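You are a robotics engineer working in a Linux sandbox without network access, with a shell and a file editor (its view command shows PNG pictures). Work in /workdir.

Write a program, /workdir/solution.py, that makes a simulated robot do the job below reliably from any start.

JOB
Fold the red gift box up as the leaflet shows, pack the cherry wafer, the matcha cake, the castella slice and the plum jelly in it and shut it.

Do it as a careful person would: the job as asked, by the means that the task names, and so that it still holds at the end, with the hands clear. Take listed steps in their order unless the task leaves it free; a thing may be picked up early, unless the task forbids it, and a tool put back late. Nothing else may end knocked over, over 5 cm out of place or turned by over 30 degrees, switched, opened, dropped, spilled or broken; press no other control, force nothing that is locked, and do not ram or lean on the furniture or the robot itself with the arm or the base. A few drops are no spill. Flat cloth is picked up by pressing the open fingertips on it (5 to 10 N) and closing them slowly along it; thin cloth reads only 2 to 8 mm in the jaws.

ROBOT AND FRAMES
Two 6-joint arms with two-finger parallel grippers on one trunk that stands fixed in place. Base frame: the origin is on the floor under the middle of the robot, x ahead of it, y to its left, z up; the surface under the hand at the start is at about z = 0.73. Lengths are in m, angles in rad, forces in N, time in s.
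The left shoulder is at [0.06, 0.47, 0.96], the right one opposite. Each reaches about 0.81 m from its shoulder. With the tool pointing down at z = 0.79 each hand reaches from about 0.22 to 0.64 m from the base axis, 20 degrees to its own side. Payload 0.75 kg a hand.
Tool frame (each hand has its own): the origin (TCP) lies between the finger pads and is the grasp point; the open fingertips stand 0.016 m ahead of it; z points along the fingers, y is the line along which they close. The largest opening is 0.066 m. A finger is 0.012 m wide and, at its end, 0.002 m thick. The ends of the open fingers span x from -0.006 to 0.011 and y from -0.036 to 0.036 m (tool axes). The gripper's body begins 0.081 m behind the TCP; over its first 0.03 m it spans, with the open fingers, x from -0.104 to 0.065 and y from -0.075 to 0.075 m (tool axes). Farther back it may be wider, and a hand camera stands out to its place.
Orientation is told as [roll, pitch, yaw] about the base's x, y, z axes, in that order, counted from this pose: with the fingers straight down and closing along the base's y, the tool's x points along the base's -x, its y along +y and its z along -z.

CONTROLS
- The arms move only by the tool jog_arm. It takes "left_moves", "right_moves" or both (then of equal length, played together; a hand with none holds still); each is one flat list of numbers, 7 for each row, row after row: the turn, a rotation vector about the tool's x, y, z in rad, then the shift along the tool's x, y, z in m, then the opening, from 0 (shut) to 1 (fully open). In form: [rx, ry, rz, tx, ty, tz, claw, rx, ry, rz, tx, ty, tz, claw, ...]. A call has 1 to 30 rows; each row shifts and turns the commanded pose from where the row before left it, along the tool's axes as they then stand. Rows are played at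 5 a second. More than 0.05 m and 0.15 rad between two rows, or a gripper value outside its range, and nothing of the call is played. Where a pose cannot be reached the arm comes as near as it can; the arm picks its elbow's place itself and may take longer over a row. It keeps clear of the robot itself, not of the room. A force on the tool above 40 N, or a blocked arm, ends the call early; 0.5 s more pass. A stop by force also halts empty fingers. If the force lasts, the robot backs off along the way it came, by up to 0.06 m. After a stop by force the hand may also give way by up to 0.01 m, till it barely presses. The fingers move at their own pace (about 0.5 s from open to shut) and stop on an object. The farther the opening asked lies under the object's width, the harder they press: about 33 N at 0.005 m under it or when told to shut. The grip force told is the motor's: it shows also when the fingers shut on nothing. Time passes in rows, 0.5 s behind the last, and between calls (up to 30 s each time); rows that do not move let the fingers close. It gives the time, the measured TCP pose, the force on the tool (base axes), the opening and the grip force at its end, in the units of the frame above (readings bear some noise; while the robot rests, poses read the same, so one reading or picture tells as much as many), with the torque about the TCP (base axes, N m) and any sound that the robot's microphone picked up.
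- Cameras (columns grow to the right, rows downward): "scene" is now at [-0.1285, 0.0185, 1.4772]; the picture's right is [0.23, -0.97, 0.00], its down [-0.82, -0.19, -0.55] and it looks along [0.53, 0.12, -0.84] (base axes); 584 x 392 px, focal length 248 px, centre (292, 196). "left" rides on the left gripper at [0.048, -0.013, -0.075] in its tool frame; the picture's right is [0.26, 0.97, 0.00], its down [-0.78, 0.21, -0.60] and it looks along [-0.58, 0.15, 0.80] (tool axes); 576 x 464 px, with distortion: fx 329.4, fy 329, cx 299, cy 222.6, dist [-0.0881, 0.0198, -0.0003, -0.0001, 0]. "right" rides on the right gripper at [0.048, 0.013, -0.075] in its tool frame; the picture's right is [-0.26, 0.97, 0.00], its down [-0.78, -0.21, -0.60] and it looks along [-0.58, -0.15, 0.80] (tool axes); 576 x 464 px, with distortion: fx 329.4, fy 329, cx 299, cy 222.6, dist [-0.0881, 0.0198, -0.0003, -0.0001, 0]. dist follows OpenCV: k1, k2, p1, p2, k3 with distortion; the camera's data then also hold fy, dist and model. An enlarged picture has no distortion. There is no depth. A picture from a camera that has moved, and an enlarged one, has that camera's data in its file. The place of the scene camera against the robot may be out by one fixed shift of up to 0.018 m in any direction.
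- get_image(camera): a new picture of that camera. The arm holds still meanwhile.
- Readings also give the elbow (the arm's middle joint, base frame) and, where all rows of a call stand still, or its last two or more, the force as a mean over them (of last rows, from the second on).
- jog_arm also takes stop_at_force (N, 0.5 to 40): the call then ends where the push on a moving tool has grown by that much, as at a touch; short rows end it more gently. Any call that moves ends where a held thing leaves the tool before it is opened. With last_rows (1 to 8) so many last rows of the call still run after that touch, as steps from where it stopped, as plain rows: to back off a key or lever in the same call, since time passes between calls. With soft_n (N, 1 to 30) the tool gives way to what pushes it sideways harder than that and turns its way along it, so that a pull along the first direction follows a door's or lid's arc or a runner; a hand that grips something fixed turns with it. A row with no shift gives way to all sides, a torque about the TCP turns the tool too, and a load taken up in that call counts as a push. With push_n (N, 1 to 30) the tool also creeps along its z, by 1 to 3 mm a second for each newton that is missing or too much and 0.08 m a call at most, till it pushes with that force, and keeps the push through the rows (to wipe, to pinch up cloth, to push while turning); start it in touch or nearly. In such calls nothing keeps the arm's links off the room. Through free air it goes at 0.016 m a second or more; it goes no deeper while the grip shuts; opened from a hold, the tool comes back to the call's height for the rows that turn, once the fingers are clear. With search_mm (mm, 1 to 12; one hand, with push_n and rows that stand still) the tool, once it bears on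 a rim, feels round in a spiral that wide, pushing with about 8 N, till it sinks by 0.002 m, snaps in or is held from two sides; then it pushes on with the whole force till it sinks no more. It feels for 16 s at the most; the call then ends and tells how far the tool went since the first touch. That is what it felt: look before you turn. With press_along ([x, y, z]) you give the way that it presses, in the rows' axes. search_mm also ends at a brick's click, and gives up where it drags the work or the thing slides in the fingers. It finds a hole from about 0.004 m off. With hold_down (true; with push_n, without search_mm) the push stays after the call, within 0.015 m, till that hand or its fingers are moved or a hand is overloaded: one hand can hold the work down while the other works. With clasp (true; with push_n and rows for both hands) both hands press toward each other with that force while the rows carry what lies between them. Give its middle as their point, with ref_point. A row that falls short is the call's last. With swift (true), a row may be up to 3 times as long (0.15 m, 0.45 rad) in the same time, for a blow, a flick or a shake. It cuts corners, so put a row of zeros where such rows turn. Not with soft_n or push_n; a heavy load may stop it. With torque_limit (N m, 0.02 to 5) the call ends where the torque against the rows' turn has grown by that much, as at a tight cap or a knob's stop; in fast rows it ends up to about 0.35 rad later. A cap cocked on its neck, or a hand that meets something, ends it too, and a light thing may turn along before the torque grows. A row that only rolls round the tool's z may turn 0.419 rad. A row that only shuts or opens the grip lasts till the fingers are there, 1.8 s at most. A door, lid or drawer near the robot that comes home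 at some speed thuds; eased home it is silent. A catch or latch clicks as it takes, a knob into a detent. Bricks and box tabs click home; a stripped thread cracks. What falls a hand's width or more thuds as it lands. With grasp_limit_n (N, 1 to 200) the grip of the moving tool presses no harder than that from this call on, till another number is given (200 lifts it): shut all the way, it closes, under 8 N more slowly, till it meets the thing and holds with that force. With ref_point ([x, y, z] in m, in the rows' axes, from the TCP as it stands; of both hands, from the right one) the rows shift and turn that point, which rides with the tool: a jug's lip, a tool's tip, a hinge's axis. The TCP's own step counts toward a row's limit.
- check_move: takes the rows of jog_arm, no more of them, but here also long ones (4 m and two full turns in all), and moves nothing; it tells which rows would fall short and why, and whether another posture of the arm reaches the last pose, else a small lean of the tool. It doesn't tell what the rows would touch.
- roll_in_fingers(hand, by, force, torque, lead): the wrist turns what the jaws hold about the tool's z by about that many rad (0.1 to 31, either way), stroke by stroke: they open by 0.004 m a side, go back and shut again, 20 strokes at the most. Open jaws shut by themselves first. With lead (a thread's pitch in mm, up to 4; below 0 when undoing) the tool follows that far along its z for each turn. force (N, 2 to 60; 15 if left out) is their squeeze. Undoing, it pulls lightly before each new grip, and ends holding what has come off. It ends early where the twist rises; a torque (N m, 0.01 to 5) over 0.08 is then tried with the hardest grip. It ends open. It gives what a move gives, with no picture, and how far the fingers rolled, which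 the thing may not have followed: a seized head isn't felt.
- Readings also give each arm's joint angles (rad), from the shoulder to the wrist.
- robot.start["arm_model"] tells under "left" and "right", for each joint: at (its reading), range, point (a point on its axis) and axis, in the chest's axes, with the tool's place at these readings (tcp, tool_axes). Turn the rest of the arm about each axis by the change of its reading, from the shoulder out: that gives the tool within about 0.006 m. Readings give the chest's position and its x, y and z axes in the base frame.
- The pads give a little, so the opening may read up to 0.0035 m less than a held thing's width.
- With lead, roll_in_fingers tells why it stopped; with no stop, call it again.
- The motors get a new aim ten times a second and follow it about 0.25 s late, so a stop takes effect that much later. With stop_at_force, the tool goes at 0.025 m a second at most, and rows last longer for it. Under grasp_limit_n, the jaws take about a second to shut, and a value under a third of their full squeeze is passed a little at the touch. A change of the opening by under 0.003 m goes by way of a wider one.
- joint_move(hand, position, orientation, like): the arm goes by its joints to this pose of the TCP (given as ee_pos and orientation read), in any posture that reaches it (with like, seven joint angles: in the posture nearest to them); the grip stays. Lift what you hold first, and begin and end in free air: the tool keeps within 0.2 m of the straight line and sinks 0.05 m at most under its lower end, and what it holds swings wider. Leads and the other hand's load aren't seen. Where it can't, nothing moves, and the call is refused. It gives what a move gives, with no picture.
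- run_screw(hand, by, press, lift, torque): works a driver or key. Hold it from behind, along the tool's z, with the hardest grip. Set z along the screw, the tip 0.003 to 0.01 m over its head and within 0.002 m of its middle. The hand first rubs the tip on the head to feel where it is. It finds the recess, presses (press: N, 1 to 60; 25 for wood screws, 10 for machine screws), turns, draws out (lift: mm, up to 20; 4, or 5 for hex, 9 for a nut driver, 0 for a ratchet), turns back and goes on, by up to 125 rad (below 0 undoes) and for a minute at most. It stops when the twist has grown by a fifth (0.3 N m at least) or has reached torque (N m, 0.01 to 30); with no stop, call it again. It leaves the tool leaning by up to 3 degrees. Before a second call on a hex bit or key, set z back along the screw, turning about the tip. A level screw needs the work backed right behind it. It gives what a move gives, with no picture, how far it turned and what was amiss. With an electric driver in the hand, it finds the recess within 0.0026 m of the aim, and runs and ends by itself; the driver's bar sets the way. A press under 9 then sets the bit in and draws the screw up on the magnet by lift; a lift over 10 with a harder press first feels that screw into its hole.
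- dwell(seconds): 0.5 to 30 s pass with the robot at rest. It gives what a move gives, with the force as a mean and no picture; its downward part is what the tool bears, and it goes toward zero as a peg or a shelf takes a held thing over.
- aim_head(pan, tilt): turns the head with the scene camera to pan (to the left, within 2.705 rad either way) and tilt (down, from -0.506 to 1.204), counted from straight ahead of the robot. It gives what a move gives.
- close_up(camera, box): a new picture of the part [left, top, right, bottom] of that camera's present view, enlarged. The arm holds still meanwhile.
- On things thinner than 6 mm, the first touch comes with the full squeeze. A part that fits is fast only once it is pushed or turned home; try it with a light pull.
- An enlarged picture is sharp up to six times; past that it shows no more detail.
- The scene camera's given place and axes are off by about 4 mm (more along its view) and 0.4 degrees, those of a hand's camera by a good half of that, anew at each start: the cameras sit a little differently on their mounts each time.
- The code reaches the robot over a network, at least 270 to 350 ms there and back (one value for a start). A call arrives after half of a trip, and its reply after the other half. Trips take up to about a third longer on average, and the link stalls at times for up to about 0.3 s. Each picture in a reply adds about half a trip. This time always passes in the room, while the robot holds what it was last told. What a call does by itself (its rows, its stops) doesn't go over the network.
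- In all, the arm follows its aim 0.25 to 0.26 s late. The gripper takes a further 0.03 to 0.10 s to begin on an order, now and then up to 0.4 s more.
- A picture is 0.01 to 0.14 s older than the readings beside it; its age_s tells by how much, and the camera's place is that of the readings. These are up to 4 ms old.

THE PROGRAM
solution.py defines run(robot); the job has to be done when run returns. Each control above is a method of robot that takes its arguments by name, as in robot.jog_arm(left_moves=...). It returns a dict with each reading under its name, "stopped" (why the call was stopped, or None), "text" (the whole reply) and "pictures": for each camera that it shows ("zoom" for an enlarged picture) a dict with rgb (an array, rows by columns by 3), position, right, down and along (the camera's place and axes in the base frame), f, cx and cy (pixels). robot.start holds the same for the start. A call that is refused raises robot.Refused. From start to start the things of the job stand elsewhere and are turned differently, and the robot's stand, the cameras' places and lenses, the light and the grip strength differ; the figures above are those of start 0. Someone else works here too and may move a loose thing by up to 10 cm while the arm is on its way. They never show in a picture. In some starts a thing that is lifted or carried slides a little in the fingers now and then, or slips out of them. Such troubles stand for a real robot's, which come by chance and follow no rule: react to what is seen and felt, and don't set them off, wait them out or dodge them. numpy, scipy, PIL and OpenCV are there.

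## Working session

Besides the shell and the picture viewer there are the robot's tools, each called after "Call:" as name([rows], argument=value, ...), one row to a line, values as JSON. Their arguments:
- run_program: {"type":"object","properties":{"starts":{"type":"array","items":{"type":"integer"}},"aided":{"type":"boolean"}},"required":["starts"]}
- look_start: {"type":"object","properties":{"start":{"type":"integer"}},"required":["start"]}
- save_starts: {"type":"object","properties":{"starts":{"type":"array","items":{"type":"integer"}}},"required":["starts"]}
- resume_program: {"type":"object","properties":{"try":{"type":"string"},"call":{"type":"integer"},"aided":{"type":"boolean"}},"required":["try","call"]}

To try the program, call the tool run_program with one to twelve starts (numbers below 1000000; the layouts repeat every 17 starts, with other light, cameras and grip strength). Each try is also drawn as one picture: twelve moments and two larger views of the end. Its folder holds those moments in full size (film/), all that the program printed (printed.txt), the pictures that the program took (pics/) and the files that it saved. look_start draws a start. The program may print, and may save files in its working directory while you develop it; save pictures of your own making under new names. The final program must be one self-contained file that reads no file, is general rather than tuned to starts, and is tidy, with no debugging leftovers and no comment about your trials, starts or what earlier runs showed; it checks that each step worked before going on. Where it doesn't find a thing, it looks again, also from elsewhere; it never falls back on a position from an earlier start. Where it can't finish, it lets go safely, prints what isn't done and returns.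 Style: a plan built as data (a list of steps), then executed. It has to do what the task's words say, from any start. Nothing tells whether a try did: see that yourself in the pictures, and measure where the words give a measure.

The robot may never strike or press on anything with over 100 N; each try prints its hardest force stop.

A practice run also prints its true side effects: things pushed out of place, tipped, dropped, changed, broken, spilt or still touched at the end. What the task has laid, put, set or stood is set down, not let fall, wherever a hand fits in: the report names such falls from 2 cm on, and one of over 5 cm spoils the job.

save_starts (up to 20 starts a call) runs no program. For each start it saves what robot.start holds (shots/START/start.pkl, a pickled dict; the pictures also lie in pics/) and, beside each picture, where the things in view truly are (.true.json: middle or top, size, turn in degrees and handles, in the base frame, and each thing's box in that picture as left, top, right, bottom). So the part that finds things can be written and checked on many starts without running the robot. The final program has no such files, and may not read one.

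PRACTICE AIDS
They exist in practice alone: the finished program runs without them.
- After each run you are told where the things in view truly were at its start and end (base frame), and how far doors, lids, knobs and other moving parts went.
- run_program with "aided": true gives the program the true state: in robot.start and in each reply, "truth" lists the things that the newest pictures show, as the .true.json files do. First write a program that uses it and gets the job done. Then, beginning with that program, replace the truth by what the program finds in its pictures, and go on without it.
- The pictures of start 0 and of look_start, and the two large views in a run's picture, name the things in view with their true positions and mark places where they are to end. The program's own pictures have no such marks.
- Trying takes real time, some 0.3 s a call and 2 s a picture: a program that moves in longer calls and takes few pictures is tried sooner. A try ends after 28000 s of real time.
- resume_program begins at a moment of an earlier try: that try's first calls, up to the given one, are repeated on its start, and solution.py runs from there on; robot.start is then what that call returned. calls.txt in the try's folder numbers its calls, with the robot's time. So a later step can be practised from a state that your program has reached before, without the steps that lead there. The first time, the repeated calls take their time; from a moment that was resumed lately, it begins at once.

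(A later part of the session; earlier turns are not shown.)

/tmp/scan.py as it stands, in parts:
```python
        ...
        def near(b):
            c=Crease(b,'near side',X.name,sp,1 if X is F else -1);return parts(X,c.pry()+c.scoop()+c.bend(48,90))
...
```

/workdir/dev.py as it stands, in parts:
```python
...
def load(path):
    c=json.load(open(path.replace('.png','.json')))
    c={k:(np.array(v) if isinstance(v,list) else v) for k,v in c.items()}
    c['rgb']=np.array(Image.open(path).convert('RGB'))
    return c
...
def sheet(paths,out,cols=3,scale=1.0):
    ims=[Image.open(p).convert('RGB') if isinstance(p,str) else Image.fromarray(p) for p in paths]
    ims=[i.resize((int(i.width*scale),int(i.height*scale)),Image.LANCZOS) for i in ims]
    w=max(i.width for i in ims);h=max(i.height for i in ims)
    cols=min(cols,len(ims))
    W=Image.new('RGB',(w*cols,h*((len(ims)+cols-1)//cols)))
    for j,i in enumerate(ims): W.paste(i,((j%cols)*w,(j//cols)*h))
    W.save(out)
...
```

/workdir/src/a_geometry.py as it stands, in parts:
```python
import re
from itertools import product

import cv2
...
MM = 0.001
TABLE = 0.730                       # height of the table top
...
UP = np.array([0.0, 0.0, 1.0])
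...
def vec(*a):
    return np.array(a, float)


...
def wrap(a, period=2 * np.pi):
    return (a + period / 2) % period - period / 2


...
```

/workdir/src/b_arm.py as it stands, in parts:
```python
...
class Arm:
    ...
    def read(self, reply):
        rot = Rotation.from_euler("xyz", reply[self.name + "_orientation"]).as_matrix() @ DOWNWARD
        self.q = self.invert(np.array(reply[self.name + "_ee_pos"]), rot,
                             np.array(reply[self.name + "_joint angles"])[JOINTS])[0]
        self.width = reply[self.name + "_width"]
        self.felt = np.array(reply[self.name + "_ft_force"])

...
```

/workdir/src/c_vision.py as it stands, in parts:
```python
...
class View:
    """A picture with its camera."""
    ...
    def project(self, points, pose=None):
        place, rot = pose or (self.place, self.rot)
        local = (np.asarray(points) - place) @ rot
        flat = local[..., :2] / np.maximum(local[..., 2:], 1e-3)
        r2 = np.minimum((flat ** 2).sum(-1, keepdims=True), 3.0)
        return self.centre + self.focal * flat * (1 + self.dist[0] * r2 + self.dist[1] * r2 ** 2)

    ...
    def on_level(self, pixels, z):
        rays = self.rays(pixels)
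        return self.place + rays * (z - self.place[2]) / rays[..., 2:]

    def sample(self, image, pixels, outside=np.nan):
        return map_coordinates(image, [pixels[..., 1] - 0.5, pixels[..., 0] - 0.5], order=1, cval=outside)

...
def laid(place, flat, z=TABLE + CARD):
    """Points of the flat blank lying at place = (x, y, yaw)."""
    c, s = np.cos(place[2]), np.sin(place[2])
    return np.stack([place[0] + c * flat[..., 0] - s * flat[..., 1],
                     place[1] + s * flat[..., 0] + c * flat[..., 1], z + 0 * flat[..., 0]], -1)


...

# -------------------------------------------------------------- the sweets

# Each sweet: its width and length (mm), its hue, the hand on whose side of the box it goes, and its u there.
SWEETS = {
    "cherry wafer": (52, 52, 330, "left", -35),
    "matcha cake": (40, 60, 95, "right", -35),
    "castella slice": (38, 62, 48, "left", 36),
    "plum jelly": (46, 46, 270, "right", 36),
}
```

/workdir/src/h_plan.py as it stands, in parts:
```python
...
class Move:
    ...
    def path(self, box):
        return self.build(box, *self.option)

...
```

View /workdir/pics/s.png

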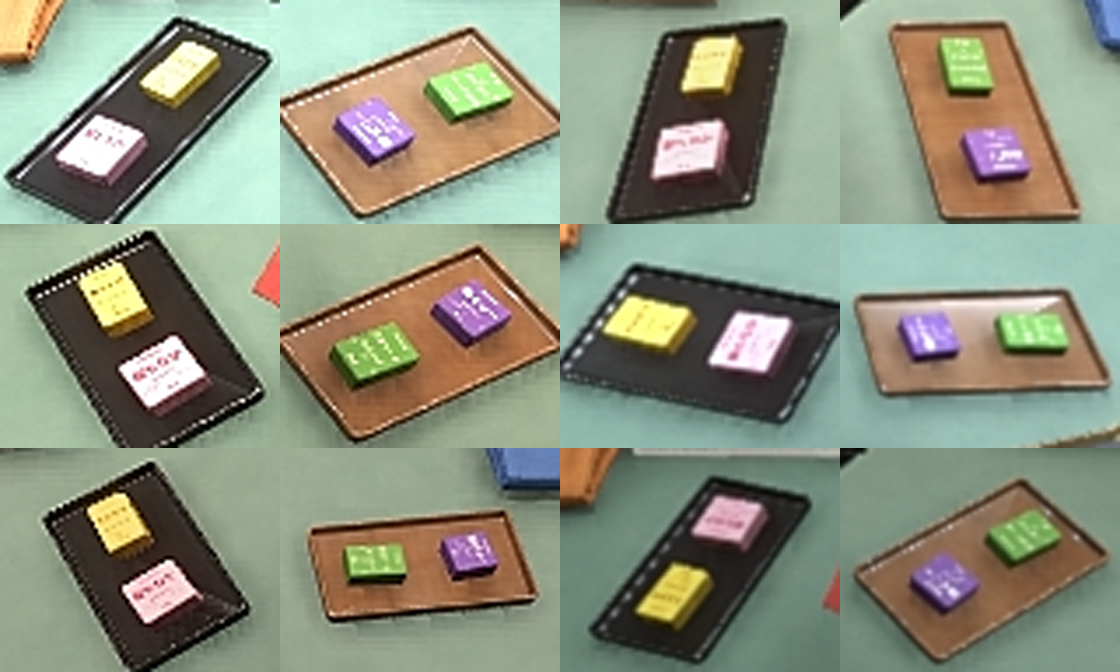

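```bash
cd /workdir; python3 - <<'E'
p='src/c_vision.py';s=open(p).read()
s=s[:s.index('# -------------------------------------------------------------- the sweets')]
s+='''# -------------------------------------------------------------- the sweets

# Width and length (mm); hues (degrees) and saturations of the wrapper; the side of the box that it goes to, and its u.
Sweet = namedtuple("Sweet", "width length hues saturations hand u")
SWEETS = {
    "cherry wafer": Sweet(52, 52, (-60, 12), (0.0, 0.48), "left", -35),
    "matcha cake": Sweet(40, 60, (72, 122), (0.3, 1.0), "right", -35),
    "castella slice": Sweet(38, 62, (38, 70), (0.12, 1.0), "left", 36),
    "plum jelly": Sweet(46, 46, (245, 302), (0.15, 1.0), "right", 36),
}
FOOT = TABLE + 4 * MM       # height of a tray's bottom
TALL = 19 * MM              # height of a sweet


def sweet_mask(view, name):
    """Mask of what has a sweet's colour; a pale one may look white in bright light."""
    hue, saturation, light = np.moveaxis(cv2.cvtColor(view.smooth / 255, cv2.COLOR_RGB2HSV), 2, 0)
    (first, last), (pale, deep) = SWEETS[name].hues, SWEETS[name].saturations
    mask = ((hue - first) % 360 < last - first) & (saturation > pale) & (saturation < deep)
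    mask &= light > np.where(saturation > 0.28, 0.24, 0.7)
    return mask | (pale == 0) & (saturation < 0.1) & (light > 0.9)


def spot_sweet(view, name, near=None):
    """The foot and the turn of a sweet in a picture, within 5 cm of a point if one is given; None if it isn't seen."""
    mask, top = sweet_mask(view, name).astype(np.float32), FOOT + TALL

    def from_above(xs, ys):
        x, y = np.meshgrid(xs, ys)
        return view.sample(mask, view.project(np.stack([x, y, np.full(x.shape, top)], -1)), 0.0)

    def outline(middle, yaw):
        corners = laid((0, 0, yaw), vec((1, 1), (1, -1), (-1, -1), (-1, 1)) * SWEETS[name][:2] * MM / 2, 0.0)
        foot = view.on_level(view.project(middle + corners - TALL * UP), top) - middle
        hull = cv2.convexHull(np.round((np.vstack([corners, foot])[:, :2] / MM + 55) * 16).astype(np.int32))
        shape = cv2.fillConvexPoly(np.zeros((111, 111), np.float32), hull, 1.0, 8, 4)
        return (2 * shape - cv2.dilate(shape, np.ones((17, 17)))) / shape.sum()

    def fit(middle):
        offsets = np.arange(-100, 101) * MM
        seen = cv2.morphologyEx(from_above(middle[0] + offsets, middle[1] + offsets), cv2.MORPH_CLOSE, np.ones((7, 7)))

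        def match(yaw):
            _, score, _, at = cv2.minMaxLoc(cv2.matchTemplate(seen, outline(middle, yaw), cv2.TM_CCORR))
            return score, yaw, middle + (vec(*at, 0) - (45, 45, 0)) * MM - TALL * UP

        yaw = max(map(match, np.radians(np.arange(0, 180, 6))), key=lambda m: m[0])[1]
        return max(map(match, yaw + np.radians(np.arange(-4, 5))), key=lambda m: m[0])

    if near is None:
        xs, ys = np.arange(0.18, 0.74, 4 * MM), np.arange(-0.74, 0.74, 4 * MM)
        seen = from_above(xs, ys)
        blob = cv2.blur(seen, (9, 9)) - 1.5 * cv2.blur(seen, (29, 29))
        peaks = np.argwhere((blob >= cv2.dilate(blob, np.ones((15, 15)))) & (blob > 0.2))
        guesses = [(xs[column], ys[row]) for row, column in sorted(peaks, key=lambda at: -blob[tuple(at)])[:3]]
    else:
        guesses = [near[:2]]
    score, yaw, foot = max((fit(vec(*guess, top)) for guess in guesses), key=lambda m: m[0], default=(0, 0, 0))
    view.score = score  # DEV
    return (foot, yaw) if score > 0.6 else None
'''
open(p,'w').write(s)
p='src/a_geometry.py';s=open(p).read()
s=s.replace("import re\nfrom itertools","import re\nfrom collections import namedtuple\nfrom itertools")
open(p,'w').write(s)
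E
cat > /tmp/c3.py <<'E'
import sys,json,time;sys.path.insert(0,'/workdir')
from exp import *
import dev
for k in range(17):
  for cam in ('scene','left','right'):
    c=dev.load('/workdir/shots/%d/pics/000_%s.png'%(k,cam));v=View(c)
    d=json.load(open('/workdir/shots/%d/pics/000_%s.true.json'%(k,cam)))
    T={t['name']:t for t in d['things']};o='';t0=time.time()
    for n in SWEETS:
        r=spot_sweet(v,n)
        if n in T and r: o+=' | %s %.2f %s %.0f'%(n[:3],v.score,np.round((r[0][:2]-T[n]['centre'][:2])*1e3),wrap(np.degrees(r[1])-T[n]['yaw'],90 if SWEETS[n][0]==SWEETS[n][1] else 180))
        elif r: o+=' | FALSE %s %.2f %s'%(n[:3],v.score,r[0][:2])
        elif n in T or v.score>0.45: o+=' | %s %s %.2f'%('MISS' if n in T else 'near',n[:3],v.score)
    if o: print(k,cam[0],o,'%.1f'%(time.time()-t0))
E
python3 /tmp/c3.py
```

```text
0 s  | che 0.74 [ 9. 11.] -3 | mat 0.76 [ 9. -2.] -6 | cas 0.80 [13. 13.] -5 | plu 0.68 [ 7. -1.] -17 2.7
0 l  | che 0.85 [  6. -17.] -1 | MISS mat 0.00 | cas 0.67 [338.  16.] -10 | MISS plu 0.00 1.5
0 r  | MISS che 0.32 | MISS mat 0.00 | cas 0.64 [-197. -795.] 64 | plu 0.88 [ 13. -35.] 4 2.1
1 s  | che 0.86 [11. 20.] 4 | mat 0.75 [16. -3.] 3 | cas 0.85 [14. 24.] 6 | plu 0.75 [16. -6.] 10 2.6
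1 l  | che 0.93 [-14. -13.] 1 | MISS mat 0.00 | cas 0.90 [-19. -13.] -1 | MISS plu 0.00 1.2
1 r  | MISS che 0.29 | mat 0.84 [19. 16.] 3 | MISS cas 0.00 | plu 0.89 [19. 17.] 4 1.7
2 s  | che 0.82 [ 5. -5.] 1 | mat 0.72 [  8. -14.] -9 | cas 0.84 [7. 0.] -6 | plu 0.66 [  5. -13.] -23 2.4
2 l  | MISS che 0.53 | MISS mat 0.00 | cas 0.77 [ 1. 72.] -2 | MISS plu 0.00 1.9
2 r  | che 0.62 [  359. -1145.] 3 | MISS mat 0.00 | MISS cas 0.00 | plu 0.79 [ -2. -10.] 5 1.1
3 s  | che 0.84 [0. 0.] 0 | mat 0.71 [-2. -3.] -14 | cas 0.88 [0. 1.] -2 | plu 0.67 [-3. -2.] -20 3.1
3 l  | MISS che 0.52 | MISS mat 0.00 | cas 0.92 [-37. -12.] 4 | MISS plu 0.00 1.6
3 r  | MISS che 0.53 | mat 0.61 [-5.  1.] 30 | cas 0.72 [-133. -758.] 7 | plu 0.78 [6. 4.] 14 1.7
4 s  | che 0.78 [14. 10.] -3 | mat 0.74 [12. -3.] 9 | cas 0.89 [17. 12.] -1 | plu 0.69 [11. -2.] 10 1.9
4 l  | MISS che 0.31 | MISS mat 0.00 | cas 0.95 [-13.   0.] 7 | MISS plu 0.00 1.4
4 r  | MISS che 0.00 | MISS mat 0.15 | cas 0.67 [-187. -945.] -21 | MISS plu 0.00 1.0
5 s  | che 0.87 [ 5. 12.] 0 | mat 0.73 [13.  2.] 0 | cas 0.84 [ 9. 15.] -1 | plu 0.70 [11.  1.] -10 1.9
5 l  | che 0.67 [ 271. -234.] 17 | MISS mat 0.00 | cas 0.62 [-318.  -67.] -64 | MISS plu 0.00 1.5
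5 r  | MISS che 0.00 | MISS mat 0.26 | MISS cas 0.00 | plu 0.82 [21. -2.] 0 0.9
6 s  | che 0.82 [13. 10.] 2 | mat 0.78 [23. -7.] 6 | cas 0.91 [16. 13.] 1 | plu 0.70 [21. -7.] 14 2.1
6 l  | che 0.93 [ 0. 31.] 4 | MISS mat 0.00 | cas 0.88 [ 2. 39.] 3 | MISS plu 0.00 1.5
6 r  | MISS che 0.00 | mat 0.95 [ 18. -11.] 2 | cas 0.61 [-232. -835.] 65 | plu 0.89 [13. -8.] 2 0.8
7 s  | che 0.81 [10.  0.] -9 | MISS mat 0.60 | cas 0.81 [14.  3.] -3 | MISS plu 0.53 1.9
7 l  | che 0.92 [6. 6.] 1 | MISS mat 0.00 | cas 0.93 [10. 16.] 2 | MISS plu 0.00 1.6
7 r  | MISS che 0.56 | MISS mat 0.00 | cas 0.64 [-211. -694.] 60 | MISS plu 0.00 1.3
8 s  | che 0.82 [ 2. 15.] -3 | mat 0.76 [-1.  7.] -5 | cas 0.81 [ 5. 18.] -6 | plu 0.72 [-2.  7.] -10 2.1
8 l  | che 0.89 [13. 10.] -5 | MISS mat 0.00 | cas 0.93 [17.  8.] -2 | MISS plu 0.00 1.5
8 r  | MISS che 0.00 | MISS mat 0.27 | MISS cas 0.20 | plu 0.78 [ 2. 16.] 14 1.7
9 s  | che 0.81 [17.  3.] -1 | mat 0.74 [ 8. -7.] 15 | cas 0.82 [21.  3.] 4 | plu 0.80 [11. -7.] -10 2.0
9 l  | che 0.92 [ 6. 22.] 4 | MISS mat 0.00 | cas 0.87 [ 8. 35.] 7 | MISS plu 0.00 1.0
9 r  | MISS che 0.45 | mat 0.70 [-7.  5.] 9 | MISS cas 0.00 | plu 0.84 [-9.  2.] 7 0.9
10 s  | che 0.86 [18. -4.] -1 | mat 0.77 [ 20. -19.] -4 | cas 0.87 [19. -2.] 1 | plu 0.70 [ 23. -21.] -8 2.2
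10 l  | MISS che 0.33 | MISS mat 0.00 | cas 0.94 [-8.  9.] 3 | MISS plu 0.00 1.8
10 r  | MISS che 0.00 | mat 0.79 [-11.  33.] 5 | MISS cas 0.60 | MISS plu 0.52 1.2
11 s  | che 0.80 [11. -3.] -2 | mat 0.77 [16. -8.] 5 | cas 0.66 [ 7. -8.] 2 | plu 0.71 [14. -7.] 6 2.4
11 l  | che 0.83 [-29. -10.] 4 | MISS mat 0.00 | MISS cas 0.00 | MISS plu 0.00 0.7
11 r  | MISS che 0.45 | mat 0.83 [-13.  21.] -2 | MISS cas 0.37 | plu 0.79 [-9. 18.] -7 2.0
12 s  | che 0.74 [2. 2.] 3 | mat 0.79 [  9. -10.] -2 | cas 0.86 [4. 7.] 1 | plu 0.73 [ 10. -10.] -1 1.9
12 l  | che 0.88 [17. -1.] 1 | MISS mat 0.00 | MISS cas 0.00 | MISS plu 0.00 0.7
12 r  | MISS che 0.53 | MISS mat 0.00 | cas 0.72 [-202. -820.] -84 | MISS plu 0.34 1.4
13 s  | che 0.83 [17. 17.] -1 | mat 0.78 [22.  1.] 1 | cas 0.80 [22. 20.] 9 | plu 0.71 [26. -1.] -6 1.9
13 l  | che 0.92 [-8. -3.] -2 | MISS mat 0.00 | cas 0.91 [-8.  2.] 2 | MISS plu 0.00 1.0
13 r  | MISS che 0.00 | mat 0.79 [-14.  21.] 11 | MISS cas 0.00 | plu 0.70 [-18.  25.] 15 0.5
14 s  | che 0.85 [15. 11.] 2 | mat 0.72 [20. -4.] 11 | cas 0.78 [25. 18.] -4 | plu 0.62 [20. -4.] 18 1.9
14 l  | che 0.91 [-6. 18.] 0 | MISS mat 0.00 | cas 0.90 [-5. 24.] 2 | MISS plu 0.00 0.9
14 r  | MISS che 0.17 | mat 0.83 [-2. -4.] 0 | cas 0.63 [  305. -1220.] -35 | plu 0.74 [ 3. -4.] -5 1.0
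15 s  | che 0.83 [15.  5.] -2 | mat 0.74 [ 15. -14.] -10 | cas 0.85 [19.  9.] -6 | plu 0.70 [ 18. -15.] -24 1.8
15 l  | MISS che 0.59 | MISS mat 0.00 | MISS cas 0.26 | MISS plu 0.00 1.3
15 r  | MISS che 0.07 | MISS mat 0.00 | cas 0.74 [-348. -811.] 78 | plu 0.72 [-4.  9.] 17 2.0
16 s  | che 0.75 [0. 5.] -5 | mat 0.75 [-6.  5.] -9 | cas 0.88 [1. 9.] -2 | plu 0.69 [-6.  4.] 26 2.4
16 l  | che 0.91 [10.  1.] -3 | MISS mat 0.00 | cas 0.95 [10.  2.] 1 | MISS plu 0.00 1.3
16 r  | MISS che 0.45 | mat 0.81 [-13.   0.] 4 | MISS cas 0.00 | MISS plu 0.22 1.2
```

```bash
cd /workdir; cat > /tmp/c4.py <<'E'
import sys,json,time;sys.path.insert(0,'/workdir')
from exp import *
import dev
ims=[]
for f in ('shots/3/pics/000_right','shots/13/pics/000_right','shots/16/pics/000_right','shots/15/pics/000_right','shots/15/pics/000_left','runs/067_start6/pics/500_zoom'):
    v=View(dev.load(f+'.png'));im=v.rgb//3
    for n,c in zip(SWEETS,((255,120,200),(0,255,0),(255,255,0),(150,0,255))): im[sweet_mask(v,n)]=c
    ims+=[v.rgb,im]
dev.sheet(ims,'/workdir/pics/s.png',4,0.55)
E
python3 /tmp/c4.py
```

```text
(no output)
```

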